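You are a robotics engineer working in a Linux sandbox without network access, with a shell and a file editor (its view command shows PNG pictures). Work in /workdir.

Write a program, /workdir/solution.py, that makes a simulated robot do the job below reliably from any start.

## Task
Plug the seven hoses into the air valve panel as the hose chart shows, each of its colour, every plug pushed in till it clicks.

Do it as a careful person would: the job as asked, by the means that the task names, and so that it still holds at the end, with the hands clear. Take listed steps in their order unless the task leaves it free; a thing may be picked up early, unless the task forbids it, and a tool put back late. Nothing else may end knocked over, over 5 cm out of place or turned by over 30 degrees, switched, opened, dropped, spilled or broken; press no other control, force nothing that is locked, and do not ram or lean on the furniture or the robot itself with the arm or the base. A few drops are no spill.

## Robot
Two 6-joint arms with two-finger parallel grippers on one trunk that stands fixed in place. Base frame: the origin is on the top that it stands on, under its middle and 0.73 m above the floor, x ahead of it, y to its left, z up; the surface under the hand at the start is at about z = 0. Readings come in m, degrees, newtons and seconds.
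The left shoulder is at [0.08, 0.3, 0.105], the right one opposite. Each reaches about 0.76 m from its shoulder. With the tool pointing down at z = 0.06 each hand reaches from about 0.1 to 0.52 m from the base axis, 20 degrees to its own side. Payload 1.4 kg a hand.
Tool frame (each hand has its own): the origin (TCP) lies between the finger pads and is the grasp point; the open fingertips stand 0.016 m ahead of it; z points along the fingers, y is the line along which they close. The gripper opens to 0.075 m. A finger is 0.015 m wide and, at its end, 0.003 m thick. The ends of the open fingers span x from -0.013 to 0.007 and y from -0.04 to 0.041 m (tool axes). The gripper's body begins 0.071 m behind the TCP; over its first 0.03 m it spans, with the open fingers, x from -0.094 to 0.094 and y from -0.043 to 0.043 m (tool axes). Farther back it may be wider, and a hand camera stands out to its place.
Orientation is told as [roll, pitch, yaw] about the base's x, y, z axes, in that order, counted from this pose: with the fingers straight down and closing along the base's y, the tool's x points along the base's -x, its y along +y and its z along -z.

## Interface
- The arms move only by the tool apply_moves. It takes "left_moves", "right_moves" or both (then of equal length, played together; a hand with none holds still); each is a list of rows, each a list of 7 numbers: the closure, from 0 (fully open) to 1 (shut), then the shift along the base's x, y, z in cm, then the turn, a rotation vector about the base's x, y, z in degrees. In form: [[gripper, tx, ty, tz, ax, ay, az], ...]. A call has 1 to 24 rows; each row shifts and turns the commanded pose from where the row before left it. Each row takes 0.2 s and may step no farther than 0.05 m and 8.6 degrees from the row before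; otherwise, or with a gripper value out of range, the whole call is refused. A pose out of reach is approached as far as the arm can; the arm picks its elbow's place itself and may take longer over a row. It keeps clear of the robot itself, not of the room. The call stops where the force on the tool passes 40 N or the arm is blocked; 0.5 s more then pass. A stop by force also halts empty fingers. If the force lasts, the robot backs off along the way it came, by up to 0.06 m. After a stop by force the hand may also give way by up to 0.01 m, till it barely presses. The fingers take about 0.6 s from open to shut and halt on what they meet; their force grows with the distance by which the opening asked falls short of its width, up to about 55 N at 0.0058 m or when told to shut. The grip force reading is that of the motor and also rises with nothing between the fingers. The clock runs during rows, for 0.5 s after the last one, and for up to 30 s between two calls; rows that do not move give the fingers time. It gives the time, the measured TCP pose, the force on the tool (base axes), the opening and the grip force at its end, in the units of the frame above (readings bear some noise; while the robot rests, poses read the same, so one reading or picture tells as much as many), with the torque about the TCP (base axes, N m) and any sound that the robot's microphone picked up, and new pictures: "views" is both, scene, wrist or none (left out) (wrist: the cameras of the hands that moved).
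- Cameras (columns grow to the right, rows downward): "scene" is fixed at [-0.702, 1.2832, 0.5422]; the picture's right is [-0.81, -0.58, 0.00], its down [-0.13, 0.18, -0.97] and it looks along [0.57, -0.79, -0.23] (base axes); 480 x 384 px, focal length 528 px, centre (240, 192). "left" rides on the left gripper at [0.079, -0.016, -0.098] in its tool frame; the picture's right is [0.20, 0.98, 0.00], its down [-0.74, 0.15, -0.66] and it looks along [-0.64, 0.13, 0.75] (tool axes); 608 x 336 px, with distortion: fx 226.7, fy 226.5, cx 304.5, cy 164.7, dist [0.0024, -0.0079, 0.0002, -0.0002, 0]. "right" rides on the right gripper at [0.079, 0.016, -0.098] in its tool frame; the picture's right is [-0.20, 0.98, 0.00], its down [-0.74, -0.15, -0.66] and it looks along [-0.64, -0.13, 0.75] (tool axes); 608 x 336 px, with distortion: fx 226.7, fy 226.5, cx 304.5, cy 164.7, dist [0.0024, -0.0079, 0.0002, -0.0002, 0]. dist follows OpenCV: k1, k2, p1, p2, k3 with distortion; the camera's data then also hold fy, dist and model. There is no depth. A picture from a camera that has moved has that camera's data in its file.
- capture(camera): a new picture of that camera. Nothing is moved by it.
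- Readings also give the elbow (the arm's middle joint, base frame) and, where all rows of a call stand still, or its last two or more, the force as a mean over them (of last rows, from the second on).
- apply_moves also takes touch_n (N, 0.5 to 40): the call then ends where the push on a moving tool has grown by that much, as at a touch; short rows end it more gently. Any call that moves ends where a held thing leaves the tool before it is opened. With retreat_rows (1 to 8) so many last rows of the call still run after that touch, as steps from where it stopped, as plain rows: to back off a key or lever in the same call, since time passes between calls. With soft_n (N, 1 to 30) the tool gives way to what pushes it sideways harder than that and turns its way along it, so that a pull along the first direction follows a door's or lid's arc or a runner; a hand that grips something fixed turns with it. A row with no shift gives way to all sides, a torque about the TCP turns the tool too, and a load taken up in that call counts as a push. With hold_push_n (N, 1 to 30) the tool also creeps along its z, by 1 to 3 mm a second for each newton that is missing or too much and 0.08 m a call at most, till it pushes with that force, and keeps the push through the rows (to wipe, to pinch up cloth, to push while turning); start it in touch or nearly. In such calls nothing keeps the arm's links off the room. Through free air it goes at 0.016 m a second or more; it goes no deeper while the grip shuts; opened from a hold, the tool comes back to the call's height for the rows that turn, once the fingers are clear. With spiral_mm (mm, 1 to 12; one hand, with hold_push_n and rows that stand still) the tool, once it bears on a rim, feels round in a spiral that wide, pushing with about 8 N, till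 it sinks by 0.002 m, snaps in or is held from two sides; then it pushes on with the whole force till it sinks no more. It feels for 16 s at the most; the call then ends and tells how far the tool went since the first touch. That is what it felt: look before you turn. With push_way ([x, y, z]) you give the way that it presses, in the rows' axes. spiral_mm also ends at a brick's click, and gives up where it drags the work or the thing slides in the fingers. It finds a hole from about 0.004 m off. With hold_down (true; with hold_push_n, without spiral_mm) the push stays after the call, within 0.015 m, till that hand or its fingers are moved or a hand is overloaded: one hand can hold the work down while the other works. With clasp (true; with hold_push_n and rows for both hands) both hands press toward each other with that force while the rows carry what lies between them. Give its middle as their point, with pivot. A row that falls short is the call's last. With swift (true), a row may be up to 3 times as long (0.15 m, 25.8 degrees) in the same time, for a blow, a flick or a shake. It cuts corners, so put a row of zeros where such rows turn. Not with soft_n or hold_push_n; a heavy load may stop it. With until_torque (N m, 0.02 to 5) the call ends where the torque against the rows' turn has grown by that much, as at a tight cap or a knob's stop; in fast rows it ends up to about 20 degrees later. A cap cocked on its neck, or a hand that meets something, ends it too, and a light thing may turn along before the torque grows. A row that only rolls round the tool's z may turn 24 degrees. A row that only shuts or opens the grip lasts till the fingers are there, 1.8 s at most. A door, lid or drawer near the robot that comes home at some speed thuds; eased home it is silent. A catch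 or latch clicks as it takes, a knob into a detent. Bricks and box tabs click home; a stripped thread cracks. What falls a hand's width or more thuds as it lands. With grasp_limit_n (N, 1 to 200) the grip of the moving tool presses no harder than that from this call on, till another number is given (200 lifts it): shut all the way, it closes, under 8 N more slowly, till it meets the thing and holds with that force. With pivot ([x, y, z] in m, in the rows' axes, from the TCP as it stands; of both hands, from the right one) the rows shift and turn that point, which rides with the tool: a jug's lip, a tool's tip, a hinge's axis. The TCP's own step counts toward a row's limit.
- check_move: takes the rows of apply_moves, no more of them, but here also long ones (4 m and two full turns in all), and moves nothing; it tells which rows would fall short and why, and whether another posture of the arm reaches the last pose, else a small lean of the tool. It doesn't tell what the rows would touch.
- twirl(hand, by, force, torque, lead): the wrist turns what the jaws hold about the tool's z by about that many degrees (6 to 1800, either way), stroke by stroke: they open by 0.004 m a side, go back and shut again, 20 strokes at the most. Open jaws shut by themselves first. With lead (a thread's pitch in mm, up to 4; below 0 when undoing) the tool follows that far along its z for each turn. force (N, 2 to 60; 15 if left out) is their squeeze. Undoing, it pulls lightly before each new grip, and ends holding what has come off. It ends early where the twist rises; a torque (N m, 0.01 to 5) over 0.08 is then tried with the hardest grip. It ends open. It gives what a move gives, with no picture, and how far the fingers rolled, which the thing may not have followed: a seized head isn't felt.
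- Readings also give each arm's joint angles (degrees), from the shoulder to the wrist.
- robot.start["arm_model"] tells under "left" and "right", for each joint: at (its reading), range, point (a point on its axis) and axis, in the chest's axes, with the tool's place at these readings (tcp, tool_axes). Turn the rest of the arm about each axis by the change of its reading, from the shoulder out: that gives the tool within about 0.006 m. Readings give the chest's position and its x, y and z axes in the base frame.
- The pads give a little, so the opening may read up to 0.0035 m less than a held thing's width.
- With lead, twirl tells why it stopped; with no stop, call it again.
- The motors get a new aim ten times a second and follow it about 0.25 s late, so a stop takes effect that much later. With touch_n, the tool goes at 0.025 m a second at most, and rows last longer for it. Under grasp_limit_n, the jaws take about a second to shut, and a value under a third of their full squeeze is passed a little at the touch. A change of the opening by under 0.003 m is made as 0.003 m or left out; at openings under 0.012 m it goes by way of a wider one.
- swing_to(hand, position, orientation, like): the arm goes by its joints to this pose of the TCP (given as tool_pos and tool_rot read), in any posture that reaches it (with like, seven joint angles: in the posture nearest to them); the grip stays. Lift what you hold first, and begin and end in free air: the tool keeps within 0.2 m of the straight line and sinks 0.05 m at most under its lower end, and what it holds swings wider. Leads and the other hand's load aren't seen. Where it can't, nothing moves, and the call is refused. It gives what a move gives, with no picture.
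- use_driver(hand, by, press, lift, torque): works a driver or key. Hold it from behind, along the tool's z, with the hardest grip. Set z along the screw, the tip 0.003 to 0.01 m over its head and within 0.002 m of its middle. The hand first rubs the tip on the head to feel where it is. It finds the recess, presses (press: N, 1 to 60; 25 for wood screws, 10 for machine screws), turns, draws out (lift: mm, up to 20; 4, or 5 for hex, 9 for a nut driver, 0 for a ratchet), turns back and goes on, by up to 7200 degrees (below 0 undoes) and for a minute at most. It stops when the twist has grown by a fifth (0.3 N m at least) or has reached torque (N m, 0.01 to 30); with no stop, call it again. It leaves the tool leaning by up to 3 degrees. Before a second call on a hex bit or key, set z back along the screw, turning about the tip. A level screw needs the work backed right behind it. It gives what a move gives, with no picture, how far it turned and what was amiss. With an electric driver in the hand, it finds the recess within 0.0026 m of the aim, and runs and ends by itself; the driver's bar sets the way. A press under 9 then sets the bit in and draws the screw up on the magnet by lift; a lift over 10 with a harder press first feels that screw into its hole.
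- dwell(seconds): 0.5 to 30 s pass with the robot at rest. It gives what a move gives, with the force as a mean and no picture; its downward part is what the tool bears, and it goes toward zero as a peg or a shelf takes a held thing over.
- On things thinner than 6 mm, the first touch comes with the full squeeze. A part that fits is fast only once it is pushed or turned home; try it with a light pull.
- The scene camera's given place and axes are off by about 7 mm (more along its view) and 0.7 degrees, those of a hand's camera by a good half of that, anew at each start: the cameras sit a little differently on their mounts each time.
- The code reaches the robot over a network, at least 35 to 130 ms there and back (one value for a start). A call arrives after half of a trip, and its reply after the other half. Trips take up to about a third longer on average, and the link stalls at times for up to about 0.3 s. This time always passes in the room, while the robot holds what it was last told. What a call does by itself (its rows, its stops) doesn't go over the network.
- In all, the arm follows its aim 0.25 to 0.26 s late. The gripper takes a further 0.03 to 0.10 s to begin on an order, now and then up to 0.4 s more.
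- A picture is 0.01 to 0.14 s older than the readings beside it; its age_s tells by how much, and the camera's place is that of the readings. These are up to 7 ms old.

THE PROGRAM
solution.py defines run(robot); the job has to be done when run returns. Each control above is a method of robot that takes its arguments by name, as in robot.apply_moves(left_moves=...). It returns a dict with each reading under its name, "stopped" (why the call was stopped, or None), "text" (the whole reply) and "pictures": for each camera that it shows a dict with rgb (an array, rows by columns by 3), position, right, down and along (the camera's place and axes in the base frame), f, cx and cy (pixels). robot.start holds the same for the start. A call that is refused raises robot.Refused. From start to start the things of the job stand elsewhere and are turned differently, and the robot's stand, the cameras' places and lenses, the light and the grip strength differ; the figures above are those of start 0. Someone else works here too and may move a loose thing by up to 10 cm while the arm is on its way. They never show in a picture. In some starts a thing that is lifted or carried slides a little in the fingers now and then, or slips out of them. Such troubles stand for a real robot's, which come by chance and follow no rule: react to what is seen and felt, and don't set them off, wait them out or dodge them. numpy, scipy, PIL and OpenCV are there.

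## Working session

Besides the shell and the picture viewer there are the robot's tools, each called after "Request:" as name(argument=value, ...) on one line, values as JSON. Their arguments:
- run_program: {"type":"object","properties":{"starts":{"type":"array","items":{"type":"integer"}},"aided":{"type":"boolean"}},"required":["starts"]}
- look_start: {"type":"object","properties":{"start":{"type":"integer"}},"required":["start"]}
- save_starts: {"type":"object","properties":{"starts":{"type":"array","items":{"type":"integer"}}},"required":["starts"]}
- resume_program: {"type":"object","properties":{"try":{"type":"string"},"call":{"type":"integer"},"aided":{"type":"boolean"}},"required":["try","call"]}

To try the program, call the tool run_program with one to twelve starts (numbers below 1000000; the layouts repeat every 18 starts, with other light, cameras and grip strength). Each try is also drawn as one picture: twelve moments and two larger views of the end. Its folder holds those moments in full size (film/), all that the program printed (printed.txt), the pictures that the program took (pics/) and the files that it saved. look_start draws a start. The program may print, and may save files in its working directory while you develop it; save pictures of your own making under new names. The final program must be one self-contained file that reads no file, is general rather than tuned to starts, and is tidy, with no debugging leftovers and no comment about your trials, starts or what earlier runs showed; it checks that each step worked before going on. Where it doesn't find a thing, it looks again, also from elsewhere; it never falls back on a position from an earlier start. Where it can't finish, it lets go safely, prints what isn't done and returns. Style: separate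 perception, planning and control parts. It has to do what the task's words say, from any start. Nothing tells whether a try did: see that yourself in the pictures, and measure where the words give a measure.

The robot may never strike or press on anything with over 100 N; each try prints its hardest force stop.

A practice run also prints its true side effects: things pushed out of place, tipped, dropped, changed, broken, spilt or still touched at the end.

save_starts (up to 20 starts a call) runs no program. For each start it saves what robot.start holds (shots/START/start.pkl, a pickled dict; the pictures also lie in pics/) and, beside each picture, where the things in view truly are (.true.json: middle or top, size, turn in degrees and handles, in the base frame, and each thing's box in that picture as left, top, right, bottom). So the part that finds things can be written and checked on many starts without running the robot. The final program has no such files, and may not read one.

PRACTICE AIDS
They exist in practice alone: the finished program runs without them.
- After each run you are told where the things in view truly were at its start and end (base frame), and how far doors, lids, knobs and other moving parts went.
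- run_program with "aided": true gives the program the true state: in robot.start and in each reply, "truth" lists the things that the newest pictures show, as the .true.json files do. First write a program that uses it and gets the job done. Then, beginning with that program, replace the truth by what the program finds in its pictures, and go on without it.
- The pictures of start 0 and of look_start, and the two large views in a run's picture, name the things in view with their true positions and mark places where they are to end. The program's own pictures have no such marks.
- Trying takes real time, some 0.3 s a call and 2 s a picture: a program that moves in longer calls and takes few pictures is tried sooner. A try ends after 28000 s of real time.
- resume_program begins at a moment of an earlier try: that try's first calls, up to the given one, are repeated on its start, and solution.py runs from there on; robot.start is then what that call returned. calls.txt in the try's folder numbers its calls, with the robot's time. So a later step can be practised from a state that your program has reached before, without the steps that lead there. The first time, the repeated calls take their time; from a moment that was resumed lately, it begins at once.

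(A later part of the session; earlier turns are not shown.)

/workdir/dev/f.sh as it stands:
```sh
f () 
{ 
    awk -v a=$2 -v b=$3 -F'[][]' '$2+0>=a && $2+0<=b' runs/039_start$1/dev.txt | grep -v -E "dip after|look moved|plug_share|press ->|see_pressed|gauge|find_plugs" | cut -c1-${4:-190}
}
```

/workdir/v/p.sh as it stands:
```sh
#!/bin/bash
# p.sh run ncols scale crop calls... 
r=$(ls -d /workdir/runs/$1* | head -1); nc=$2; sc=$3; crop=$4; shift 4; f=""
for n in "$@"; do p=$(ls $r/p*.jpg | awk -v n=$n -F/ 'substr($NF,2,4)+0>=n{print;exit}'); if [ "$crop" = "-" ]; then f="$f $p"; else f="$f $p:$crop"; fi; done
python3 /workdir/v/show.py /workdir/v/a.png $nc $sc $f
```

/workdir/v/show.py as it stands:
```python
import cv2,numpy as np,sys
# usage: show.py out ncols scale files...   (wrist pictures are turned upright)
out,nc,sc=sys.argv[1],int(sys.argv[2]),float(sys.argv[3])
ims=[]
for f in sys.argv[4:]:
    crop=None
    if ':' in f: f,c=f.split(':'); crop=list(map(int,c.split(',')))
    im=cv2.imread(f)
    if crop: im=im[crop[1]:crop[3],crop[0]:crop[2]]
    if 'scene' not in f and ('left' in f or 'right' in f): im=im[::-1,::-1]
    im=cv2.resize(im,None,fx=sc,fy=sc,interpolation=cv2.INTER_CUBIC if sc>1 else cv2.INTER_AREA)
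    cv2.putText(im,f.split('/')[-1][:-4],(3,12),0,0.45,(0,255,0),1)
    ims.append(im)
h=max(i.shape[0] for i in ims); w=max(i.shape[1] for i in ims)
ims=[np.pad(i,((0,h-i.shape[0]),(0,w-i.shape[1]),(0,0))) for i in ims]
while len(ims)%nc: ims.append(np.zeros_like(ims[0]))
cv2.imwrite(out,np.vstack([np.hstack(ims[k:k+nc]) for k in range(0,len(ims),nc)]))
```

```bash
cd /workdir && cat > dev/t46.py <<'EOF'
import re,glob,sys,numpy as np,collections
rows=[]
for d in sorted(glob.glob('/workdir/runs/%s_start*'%sys.argv[1])):
    L=open(d+'/dev.txt').read().split('\n')
    for i,l in enumerate(L):
        m=re.search(r"\[(\d+)\] +stand_up (wall|inner) \[(.*)\] sense (-?\d) slope (\d+) end (\d+)",l)
        if not m: continue
        phi0=phi1=al0=al1=None; sh=None; bad=''; g=''
        for k in L[i+1:i+16]:
            if re.search(r"stand_up [wi]|insert \d|====|put_down",k): break
            x=re.search(r"measure_held -> .* phi (-?\d+) along (\S+)",k)
            if x:
                if sh is None: phi0,al0=int(x[1]),float(x[2])
                else: phi1,al1=int(x[1]),float(x[2])
            if 'lean short' in k: sh=[float(a.split()[0]) for a in re.findall(r"\[([^\]]*)\]",k.split('short')[1])]; g=k.split('grip ')[1]
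            if 'TROUBLE' in k: bad=k.split('TROUBLE')[1][-22:]
        if sh: rows.append((d[-3:],m[1],m[2][0],int(m[4]),phi0,int(m[5]),int(m[6]),sh,phi1,al0,al1,bad,g))
n=collections.Counter((len(r[7]),bool(r[11])) for r in rows); print(sorted(n.items()),len(rows))
for r in rows:
    if len(r[7])>=3 or r[11]: print(*r)
EOF
python3 dev/t46.py 039
```

```text
[((1, False), 8), ((1, True), 6), ((2, False), 31), ((2, True), 1), ((3, False), 70), ((3, True), 2), ((4, False), 52), ((5, False), 26), ((5, True), 2), ((6, False), 4), ((6, True), 3), ((8, False), 2)] 207
100 113 i 1 160 55 80 [2.6, 0.7, -1.6] 73 -12.3 -10.8  7.0 w 12.5
100 175 w -1 -11 25 80 [-9.6] None -14.3 None ug could not be turned 2.9 w 0.0
100 232 i -1 25 55 80 [2.4, 1.8, -1.1, -5.6] 81 -7.4 -6.5  7.9 w 13.3
100 271 w -1 0 25 80 [5.2, 3.8, 2.4, -3.1] 84 -9.8 -9.5  9.4 w 12.7
100 315 w -1 -10 25 80 [5.4, 4.5, 2.0, -2.3] 81 -8.5 -9.5  6.8 w 12.5
100 352 w -1 1 25 80 [3.2, 0.6, -3.9] 84 -5.5 -8.4  7.6 w 12.7
100 392 w 1 170 25 80 [4.9, 1.6, -2.4] 76 -11.0 -10.3  5.5 w 12.6
100 460 w -1 0 25 70 [3.0, 2.4, -2.5] 72 -7.6 -8.6  9.3 w 12.9
100 504 i -1 25 55 70 [1.6, -0.5, -0.7, -1.4] 57 -3.4 -3.9  6.7 w 12.7
100 515 i -1 57 70 70 [-0.3, -0.6, -0.9, -1.1, -1.1, -1.3] 58 -4.0 -3.8  7.3 w 12.7
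100 528 i -1 58 55 90 [-0.3, -1.1, -1.1, -1.3] 74 -3.9 -1.4  7.3 w 12.7
100 567 w -1 0 25 90 [6.2, 3.0, -1.3] 87 -8.9 -8.2  8.5 w 12.7
100 612 i -1 19 55 70 [2.0, -0.1, -0.6, -2.1] 63 -7.7 -7.3  7.5 w 12.7
100 686 w -1 1 25 80 [1.7, -0.5, -3.3] 76 -5.2 -5.5  7.5 w 12.7
101 65 w -1 0 25 80 [4.1, 0.6, -0.3, -2.6] 73 -7.1 -4.3  6.4 w 13.0
101 270 w 1 170 25 60 [3.9, 2.2, -1.0, -3.7] 57 -10.9 -10.4  4.0 w 12.7
101 364 w 1 170 25 80 [3.0, 1.5, -1.3] 83 -8.6 -8.7  5.1 w 12.7
101 413 w 1 170 25 80 [3.8, 1.5, -1.6] 79 -12.4 -7.2  6.1 w 12.8
101 501 i -1 41 55 90 [6.9, 5.9, 3.9, 1.7, -2.4] None 0.0 None it well in the fingers 7.7 w 12.8
101 564 w -1 1 25 80 [3.1, -0.5, -3.7] 82 -8.3 -7.7  6.0 w 12.7
101 606 w 1 171 25 80 [-9.1] None -11.6 None rn between the fingers 8.5 w 13.4
103 23 w -1 1 25 80 [14.2, 8.7, -1.6] 69 -5.6 -5.0  6.5 w 12.5
103 80 w 1 165 40 80 [5.4, 3.2, -1.1, -1.5] 79 -7.6 -10.1  7.1 w 12.5
103 223 i 1 161 55 90 [2.8, 0.2, -2.7] 91 -11.9 0.7  6.9 w 12.9
103 256 w -1 1 25 80 [7.6, 3.8, 2.7, -0.2, -4.3] 86 -8.8 -7.8  7.5 w 12.5
103 306 w 1 170 25 80 [5.2, 3.9, 1.4, -1.9] 82 -10.8 -12.0  7.1 w 12.9
103 358 w -1 0 25 90 [4.7, 3.4, 0.6, -3.4] 93 -8.8 -8.4  4.6 w 12.9
103 402 w 1 161 25 70 [22.9, 22.6, 22.3, 21.7, 18.9, 15.2] 121 -7.7 -10.5  7.5 w 12.9
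103 415 w 1 121 40 70 [5.7, -0.1, -5.0] 75 -8.5 -12.8  6.9 w 12.5
103 489 w 1 160 25 70 [10.4, 4.2, 1.2, 0.4, -1.9] 78 -12.5 -11.5  8.2 w 12.5
103 502 w 1 78 70 60 [2.6, 2.1, 1.6, 1.1, -3.1] 66 -11.5 -11.3  7.1 w 12.5
103 613 w 1 171 25 80 [-10.4] None -14.2 None rn between the fingers 6.8 w 13.7
103 642 w 1 170 25 80 [21.7, 21.2, 19.7, -7.5] 74 -10.2 -19.2  8.5 w 12.5
103 676 w -1 1 25 80 [5.8, 4.6, 2.6, -1.9] 78 -8.8 -8.4  7.1 w 12.9
103 714 i -1 26 55 70 [2.8, 1.6, 0.1, -2.4] 66 -7.4 -6.1  7.7 w 13.7
103 795 w -1 1 25 80 [5.3, 3.5, -0.6, -1.1, -1.8] 84 -9.2 -10.6  7.4 w 12.5
103 838 i 1 100 70 80 [3.8, 2.3, 1.4, 0.2, -2.3] 84 -4.0 -6.2  7.1 w 12.5
103 906 w 1 170 25 80 [4.4, 1.9, -2.3] 77 -11.6 -9.0  5.8 w 12.5
103 955 i -1 20 55 80 [8.1, 6.5, 2.5, 0.6, -1.9] 73 -8.1 -8.2  8.0 w 12.9
105 19 w -1 1 25 70 [5.2, 0.2, -1.5] 59 -8.2 -7.7  5.8 w 12.8
105 67 w 1 170 25 80 [4.6, 3.8, 1.7, -1.9] 78 -9.7 -4.9  6.9 w 13.0
105 204 w 1 171 25 80 [5.5, 2.8, 1.4, -1.8] 80 -10.2 -8.3  6.4 w 12.8
105 247 i 1 160 55 90 [2.1, 0.0, -1.3] 95 -9.7 -6.1  6.0 w 12.6
105 282 w 1 170 25 80 [6.1, 3.9, 1.4, -2.8] 76 -11.4 -8.9  6.3 w 12.8
105 332 w 1 170 25 60 [2.3, 0.7, -1.2, -3.6] 59 -10.0 -16.0  4.7 w 12.6
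105 409 w 1 170 25 80 [5.0, 2.0, -1.4] 77 -10.9 -9.6  4.7 w 12.6
105 450 w -1 1 25 80 [9.0, 6.3, 1.7, 0.2, -4.3] 82 -7.9 -6.6  7.4 w 13.0
105 492 w 1 169 25 80 [-7.9] None -10.0 None rn between the fingers 8.7 w 12.6
105 514 w -1 24 40 80 [4.8, 4.2, 2.7, 0.3, -2.9] 81 -10.1 -8.1  6.4 w 12.6
105 558 i -1 26 55 80 [7.1, 4.2, -0.4, -0.8, -1.4] 66 -5.6 -4.3  5.9 w 13.4
105 596 w 1 170 25 70 [5.0, 2.5, -1.6] 68 -11.4 -8.9  6.9 w 13.0
105 712 i -1 18 55 80 [1.8, 0.4, -1.5] 72 -4.9 -4.9  5.0 w 13.0
105 747 w 1 170 25 80 [12.5, 3.1, 0.5, -3.4] 75 -10.4 -9.8  5.4 w 12.6
105 795 i 1 115 55 80 [6.1, 3.6, -0.1, -1.0, -2.6] 84 -8.8 -8.0  6.5 w 12.6
105 807 i 1 85 70 70 [0.5, 0.2, -0.5, -0.7, -0.9, -1.0, -1.1, -1.3] 84 -8.2 -8.2  9.3 w 12.3
105 822 i 1 84 70 70 [0.2, -0.2, -0.6, -0.8, -0.9, -1.1, -1.1, -1.4] 83 -8.3 -8.2  9.1 w 12.3
105 955 w -1 11 25 80 [10.9, 7.0, 3.3, 2.3, -0.3, -5.0] 84 -10.4 -7.9  7.7 w 12.8
105 1065 i -1 52 70 70 [3.0, 1.2, -0.4, -2.0] 69 -9.0 -9.0  7.2 w 13.0
105 1102 w -1 0 25 80 [9.0, 3.9, 2.0, -1.0, -4.2] 83 -9.0 -7.0  7.0 w 12.6
105 1142 w -1 -10 14 80 [6.5, 4.0, 3.1, 2.0, -5.2] 89 -9.1 -6.6  6.7 w 12.8
106 20 w -1 1 25 80 [3.9, 3.4, 1.9, -4.5] 87 -8.8 -8.0  8.7 w 13.0
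106 68 i -1 1 40 70 [3.1, 0.6, -3.0] 69 -10.6 -10.4  7.1 w 12.6
106 128 w -1 0 25 80 [3.1, -1.0, -3.0] 82 -8.5 -10.0  6.9 w 12.6
106 178 i 1 144 55 80 [3.4, 0.4, -0.8, -1.3] 79 -6.5 -12.2  4.7 w 12.6
106 214 w -1 1 25 80 [4.2, 3.5, 0.3, -3.9] 84 -8.6 -7.9  7.8 w 12.6
106 254 w -1 0 25 80 [5.9, 4.8, 2.1, -2.5] 85 -11.0 -8.6  8.8 w 12.6
106 289 w -1 0 25 80 [2.9, -0.6, -1.4] 81 -10.0 -10.2  6.4 w 12.6
106 327 i -1 1 25 80 [3.5, 2.3, -0.6, -4.6] 83 -11.4 -8.8  7.7 w 12.6
106 370 w -1 1 25 80 [3.8, 1.2, -1.3] 81 -9.7 -9.6  7.5 w 12.6
106 627 i -1 42 70 70 [1.7, -0.5, -2.9] 73 -11.0 -9.9  7.0 w 12.6
106 660 w -1 0 25 80 [6.3, 4.3, -0.7, -1.9] 86 -10.4 -8.9  7.4 w 12.6
106 755 w -1 1 25 90 [4.8, 3.9, -1.9] 91 -8.8 -7.3  9.1 w 13.0
106 831 w -1 19 40 80 [5.3, 3.4, 2.4, -0.7, -4.6] 84 -10.9 -7.1  8.2 w 12.6
t90 18 w 1 170 25 80 [10.6, 2.8, 1.2, -2.5] 81 -12.1 -8.2  7.0 w 12.9
t90 63 i -1 9 55 60 [1.7, 0.2, -9.3] 81 -11.2 -9.5  6.1 w 12.4
t90 224 w 1 160 14 60 [26.5, 26.1, 25.9, 25.6, 25.1, 24.2] None -9.3 None rn between the fingers 6.0 w 12.9
t90 257 w 1 170 25 70 [5.8, 2.5, 1.3, -0.5, -2.8] 71 -9.8 -10.1  5.4 w 12.6
t90 300 w 1 170 25 80 [3.8, -0.6, -2.3] 80 -11.3 -11.7  5.4 w 12.6
t90 339 w 1 171 25 60 [4.7, 2.5, 0.4, -3.1] 60 -10.6 -8.5  6.2 w 12.9
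t90 383 w -1 0 25 80 [21.4, 20.1, 18.8, 0.7, -2.1] 78 -9.1 -6.5  8.0 w 12.9
t90 480 w 1 170 25 80 [4.0, 2.1, -0.2, -2.5] 79 -11.4 -6.4  5.3 w 12.9
t90 515 w -1 0 25 80 [5.6, 4.5, 0.2, -1.8] 80 -8.5 -9.2  5.9 w 12.6
t90 559 i -1 20 55 70 [3.8, 2.6, -5.9] None -6.5 None e plug has slipped out 3.2 w 12.9
t90 598 i -1 19 55 70 [3.7, 2.0, -3.2] 75 -3.0 -2.3  5.1 w 12.9
t90 645 w -1 0 25 80 [3.4, 0.7, -3.0] 81 -9.0 -9.6  5.4 w 12.6
t90 693 w 1 170 25 80 [-8.2] None -9.7 None rn between the fingers 9.4 w 12.6
t90 719 w -1 13 25 90 [17.9, 16.1, 13.7, 4.4, -9.2] 109 -8.5 -7.2  7.2 w 12.9
t90 733 w 1 109 70 80 [2.7, 2.0, 1.6, 0.8, -1.7] 65 -6.2 -6.7  6.1 w 12.9
t90 779 w -1 -10 25 80 [3.9, 1.5, -3.1] 82 -8.2 -10.6  4.9 w 12.6
t90 821 i -1 33 55 80 [7.1, 4.6, 0.6, -0.7, -3.4] 81 -9.7 -8.5  6.8 w 12.9
t91 43 w 1 170 25 80 [3.3, 0.1, -2.7] 79 -11.4 -10.0  5.4 w 12.6
t91 82 w 1 169 25 80 [3.9, 0.1, -2.4] 79 -10.7 -11.7  6.1 w 12.6
t91 142 i -1 11 40 60 [2.3, 0.6, -0.4, -3.1] 61 -7.3 -8.9  6.4 w 12.6
t91 225 i -1 10 40 90 [9.6, 7.1, 2.2, -8.6] 92 -10.7 -7.5  8.3 w 12.9
t91 269 w 1 170 25 80 [4.4, 2.6, -2.0] 80 -11.8 -10.0  6.5 w 12.6
t91 318 w 1 81 70 60 [4.7, 3.3, 0.8, -1.5] 59 -6.4 -7.1  7.1 w 12.9
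t91 354 w 1 170 25 80 [4.9, 4.3, 2.7, -0.6, -3.4] 78 -10.8 -8.1  6.4 w 12.6
t91 479 w 1 170 25 80 [3.8, 1.9, -2.3] 80 -9.4 -9.8  6.4 w 12.6
t91 588 w 1 170 25 80 [3.6, -0.4, -2.2] 78 -11.0 -8.6  7.1 w 12.6
t91 631 i -1 40 70 80 [0.9, -0.3, -1.9] 70 -7.1 -4.7  6.9 w 12.9
t91 668 w 1 170 25 80 [0.2, -1.1, -3.0] 72 -11.3 -10.5  5.5 w 12.6
t91 719 i -1 39 70 80 [0.8, -0.4, -1.8] 72 -6.2 -4.5  6.1 w 12.6
t91 843 w -1 42 70 70 [2.9, 0.7, -0.1, -1.7] 68 -11.9 -12.3  6.9 w 12.6
t91 884 w 1 161 25 80 [5.4, 1.8, 0.4, -1.2, -2.9] 82 -9.7 -10.5  5.6 w 12.6
t91 1137 i -1 31 55 70 [-0.4, -1.1, -2.0] None -6.5 None e plug has slipped out 6.9 w 14.7
t91 1177 w -1 22 55 70 [1.7, -0.0, -1.8] 68 1.9 2.8  6.1 w 13.3
t91 1252 w 1 171 25 80 [2.2, -0.1, -5.6] 75 -8.4 -16.5  7.3 w 12.9
t93 18 w -1 0 25 90 [20.0, 18.8, 14.5, -3.7] 81 -10.4 1.6  5.0 w 12.8
t93 249 i -1 20 55 80 [10.6, 7.3, 2.6, 1.0, -1.8] 77 -12.5 -8.5  6.1 w 12.6
t93 301 w 1 171 25 80 [3.1, 1.2, -3.1] 77 -11.5 -9.1  4.8 w 12.8
t93 339 i -1 1 25 70 [9.0, 6.5, 2.5, 1.4, 0.6, -25.3] None -8.2 None ug could not be turned 0.3 w 0.0
t93 410 i -1 31 55 70 [6.5, -17.8] None -13.0 None ug could not be turned 0.1 w 0.0
t93 548 i -1 1 25 70 [5.3, 0.8, -4.2] 75 -15.0 -16.1  5.5 w 12.6
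t93 669 w 1 170 25 70 [3.6, 2.3, -0.5, -3.1] 67 -12.9 -8.2  5.7 w 12.8
t94 19 w 1 171 25 80 [4.4, 2.1, -2.0] 78 -12.1 -10.0  6.2 w 12.8
t94 58 w 1 160 25 80 [3.6, 1.6, -1.8] 81 -9.4 -10.0  5.1 w 12.8
t94 69 w 1 81 70 60 [2.9, 1.5, 1.1, -0.3, -2.1] 67 -10.1 -10.6  8.9 w 12.4
t94 206 i -1 -4 25 70 [3.2, 1.6, -1.9] 64 -8.3 -10.7  5.9 w 12.6
t94 245 w 1 170 25 80 [2.5, 0.6, -3.8] 78 -9.3 -14.5  7.2 w 12.6
t94 291 i -1 30 55 90 [6.3, 1.0, -1.9] 85 -12.9 -11.2  6.0 w 12.6
t94 339 w -1 0 25 80 [8.0, 2.8, 1.1, -4.1] 83 -11.1 -8.3  7.8 w 13.0
t94 377 i -1 1 55 70 [6.7, 4.1, -0.4, -1.6] 61 -8.2 -9.6  7.3 w 12.4
t94 411 w 1 170 25 80 [3.6, 1.3, -3.0] 78 -11.0 -11.0  5.6 w 12.8
t94 452 w 1 171 25 70 [3.6, -0.2, -3.3] 67 -12.7 -12.2  6.1 w 12.6
t94 530 w 1 167 25 90 [1.7, 0.2, -2.7] 92 -8.8 -15.9  6.6 w 12.8
t94 577 w 1 170 25 80 [3.7, 0.4, -2.8] 78 -9.5 -9.0  5.1 w 12.6
t94 617 i -1 41 70 80 [6.2, 4.1, 1.2, 0.2, -17.0] None -7.6 None rn between the fingers 3.5 w 13.0
t94 643 i -1 47 70 80 [4.3, 3.2, -1.4] 78 -6.3 -7.1  5.9 w 12.8
t94 715 i -1 41 70 80 [2.2, 1.1, -0.5, -5.9] 82 -8.1 -7.4  8.1 w 12.8
t95 48 w -1 1 25 80 [4.0, 2.7, -2.2] 82 -9.9 -7.6  6.3 w 12.9
t95 93 w 1 170 25 80 [3.6, 0.7, -1.2, -3.0] 70 -10.5 -2.9  5.3 w 12.9
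t95 269 w -1 0 25 80 [8.6, 3.0, 0.0, -3.1] 74 -11.2 -6.9  5.9 w 12.9
t95 333 w 1 170 25 80 [2.4, -1.0, -4.4] 80 -11.2 -10.0  5.0 w 12.9
t95 384 i 1 148 55 90 [1.2, -1.1, -1.6] 94 -10.0 -8.7  5.5 w 12.6
t95 420 w -1 0 25 80 [0.5, -0.8, -1.3] 81 -10.9 -9.8  5.3 w 12.6
t95 466 i -1 42 55 80 [7.6, 5.4, 1.9, -0.8, -2.7] 71 -7.6 -5.6  7.9 w 13.1
t95 555 i -1 35 55 80 [6.2, 4.1, 0.8, -3.2] 66 -4.2 -0.2  6.8 w 12.9
t95 586 w -1 1 25 90 [11.1, 4.6, -1.6] 83 -10.3 -7.4  5.6 w 12.6
t95 680 i -1 27 55 80 [3.5, 1.4, -2.7] 82 -7.6 -5.3  5.5 w 12.9
t95 784 w 1 169 25 80 [23.5, 23.1, 22.8, 22.4, 22.1, 21.8] None -5.0 None rn between the fingers 8.6 w 12.4
t95 815 w 1 150 25 80 [13.2, 9.4, 5.6, 2.0, 0.4, -0.4] 86 -8.0 -8.0  7.3 w 12.4
t95 889 w -1 0 25 80 [4.4, 1.1, -3.1] 85 -9.8 -10.0  5.6 w 12.6
t95 932 w -1 1 25 80 [4.7, 2.0, -0.6, -4.7] 81 -8.5 -7.0  7.5 w 12.6
t97 20 w 1 170 25 80 [3.7, 1.8, -0.9, -4.3] 78 -10.9 -9.7  6.8 w 12.6
t97 63 w 1 171 25 80 [3.8, 3.0, 0.5, -2.3] 81 -9.9 -8.9  5.8 w 12.6
t97 131 w 1 160 25 80 [3.5, 0.5, -3.3] 77 -12.4 -10.7  6.1 w 12.6
t97 183 i 1 141 55 90 [2.1, -0.4, -5.0] 87 -5.6 -20.1  6.7 w 12.3
t97 220 w 1 170 25 80 [3.4, 1.7, -1.9] 80 -9.9 -9.7  6.6 w 12.6
t97 260 w 1 170 25 80 [4.9, 2.9, -0.7, -3.1] 75 -11.9 -7.1  6.3 w 12.6
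t97 300 w 1 171 25 80 [3.0, -0.5, -2.5] 81 -11.5 -10.1  5.6 w 12.6
t97 355 w 1 171 25 70 [6.0, 3.9, 0.3, -2.8] 61 -12.9 -8.4  7.2 w 12.9
t97 490 w 1 171 25 80 [2.2, -0.8, -3.2] 79 -11.2 -9.6  6.3 w 12.6
t97 630 i -1 40 70 80 [4.1, 0.5, -5.9] 90 -2.4 -2.5  6.2 w 12.9
t97 727 i -1 9 55 70 [5.6, 2.0, 0.8, -0.8, -4.5] 73 -6.0 -4.7  7.1 w 13.4
t99 19 w 1 170 25 80 [3.6, 0.6, -2.8] 78 -11.1 -9.6  5.1 w 12.9
t99 63 w 1 159 25 70 [4.0, 3.2, -0.8, -2.8] 70 -8.1 -11.8  6.3 w 12.6
t99 140 w 1 170 25 80 [-10.4] None -12.2 None rn between the fingers 7.7 w 0.0
t99 161 w 1 161 25 80 [5.2, 2.5, -1.7] 80 -11.0 -11.3  5.1 w 12.6
t99 258 w 1 170 25 80 [4.1, 1.9, -2.6] 78 -10.3 -10.4  5.0 w 12.6
t99 297 w 1 170 25 70 [3.6, 2.0, -1.8] 72 -10.6 -9.5  5.4 w 12.9
t99 370 w 1 170 25 80 [14.5, 6.0, 1.1, -0.2, -3.0] 79 -9.9 -10.5  5.8 w 12.9
t99 414 w 1 171 25 80 [5.5, 3.5, 0.4, -1.2, -3.1] 67 -11.3 -6.8  5.8 w 12.9
t99 456 w 1 170 25 80 [2.8, -0.4, -2.4] 76 -13.0 -9.1  5.4 w 12.9
t99 522 i -1 29 55 90 [4.3, 3.0, -0.3, -3.7] 94 -10.7 -9.5  5.9 w 12.6
t99 559 w 1 170 25 80 [13.6, 2.1, -0.1, -3.7] 77 -10.0 -9.6  5.6 w 12.9
t99 598 i -1 33 70 70 [2.1, 0.6, -0.7, -2.2] 64 -7.7 -7.4  7.6 w 12.6
t99 637 w 1 180 14 80 [6.5, 2.6, 0.0, -3.5] 77 -10.3 -8.8  7.3 w 12.6
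t99 680 i -1 40 70 80 [2.8, 1.5, -1.6] 80 -10.6 -10.7  6.1 w 12.6
```

```bash
cd /workdir && python3 dev/att.py 039 93 | tail -14 | cut -c1-220; . dev/f.sh; for a in "91 122 129" "94 100 135" "103 470 530"; do f $a 230 | grep -B6 "out of reach" | grep -E "insert [0-9]|stand_up [wi]|measure_held|TROUBLE|unplug|take" ; done
```

```text
 195 t 345 r11-13 1 l z 6 tilt 90 phi 170 lean 11 side  5 c  5.3 gap -1 |170 W25>80 170 79 I13 79. 80.. OK
 237 t 410 r11-13 2 l z10 tilt 74 phi  20 lean 10 side  9 c  4.6 gap 15 |20 N55>80 20 77 I11 77. 77... 74 OK
 291 t 492 y7-8 1 r z 6 tilt 90 phi 170 lean 10 side  1 c  6.4 gap -1 |171 W25>80 171 77 I7 79. 81.. OK
 328 t 561 y7-8 2 r z 7 tilt 92 phi   0 lean  2 side  1 c  7.0 gap 21 |1 N25>70 1 FAIL stand_up: plug could not be turned
 353 t 607 y7-8 2 r z24 tilt 63 phi  20 lean 10 side  7 c  5.7 gap 12 |14 N40>70 14 ? 69 I8 58. 54 FAIL joints: se is out of reach
 393 t 694 y7-8 2 r z 7 tilt 89 phi  30 lean 29 side  3 c 10.0 gap -0 |31 N55>70 31 FAIL stand_up: plug could not be turned
 420 t 746 y7-8 U r from 7 phi 80 lean 10 I7 79. 79.. OK
 445 t 787 y7-8 2 r z17 tilt123 phi -20 lean 39 side 34 c 11.1 gap 17 |-20 N14>70 -20 ? 68 I8 53 replan N70>70 55 ? 67 I8 ? 76 replan I8 ? 74.. ? 74. ? 74 ? 74.. ? 74 ? 83 replan FAIL plug_in: plug could not be brought u
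 535 t 942 y7-8 2 r z10 tilt108 phi   0 lean 18 side  4 c 10.2 gap 11 |1 N25>70 1 ? 75 I8 ? 75.. ? 82. FAIL joints: se is out of reach
 586 t1026 y7-8  FAIL plug_in: other plug of the hose in sock
 612 t1104 y7-8 1 r z 6 tilt 90 phi 170 lean 10 side  0 c 10.3 gap -1 FAIL take: fingers did not get down to th
 632 t1161 y7-8 1 r z 7 tilt 93 phi  10 lean 14 side  3 c 13.8 gap -1 FAIL take: yellow plug is no longer where
 640 t1180 y7-8 1 r z 9 tilt103 phi 170 lean 25 side 10 c 10.4 gap -1 FAIL take: yellow plug is no longer where
 650 t1212 y7-8 1 l z 7 tilt 90 phi 170 lean 10 side  2 c 10.3 gap -1 |170 W25>70 170 67 I3 ? 68. ? 68............ ? 68. ? 68........... ? 71. ? 71.. OK
[125]  unplug -> p[ 3.6  0.  16.3] phi 70 along -6.5 w 12.3 (24.7s)
[125]  insert 14 [464.  20.  68.] h -90 lean 20 land None curl 60
[125]     TROUBLE joints a pose is out of reach
[471]   measure_held -> p[ 6.3 -0.4 17.7] phi 75 along -8.4 w 11.8 | truth d[-0.  1. -0.] tilt 2 (est 1) 
[474]     TROUBLE joints a pose is out of reach
```

```bash
cd /workdir && v/p.sh 039_start93 3 1.0 - 325 330 335 341 392 398 405 413 440 470 500 520
```

```text
(no output)
```

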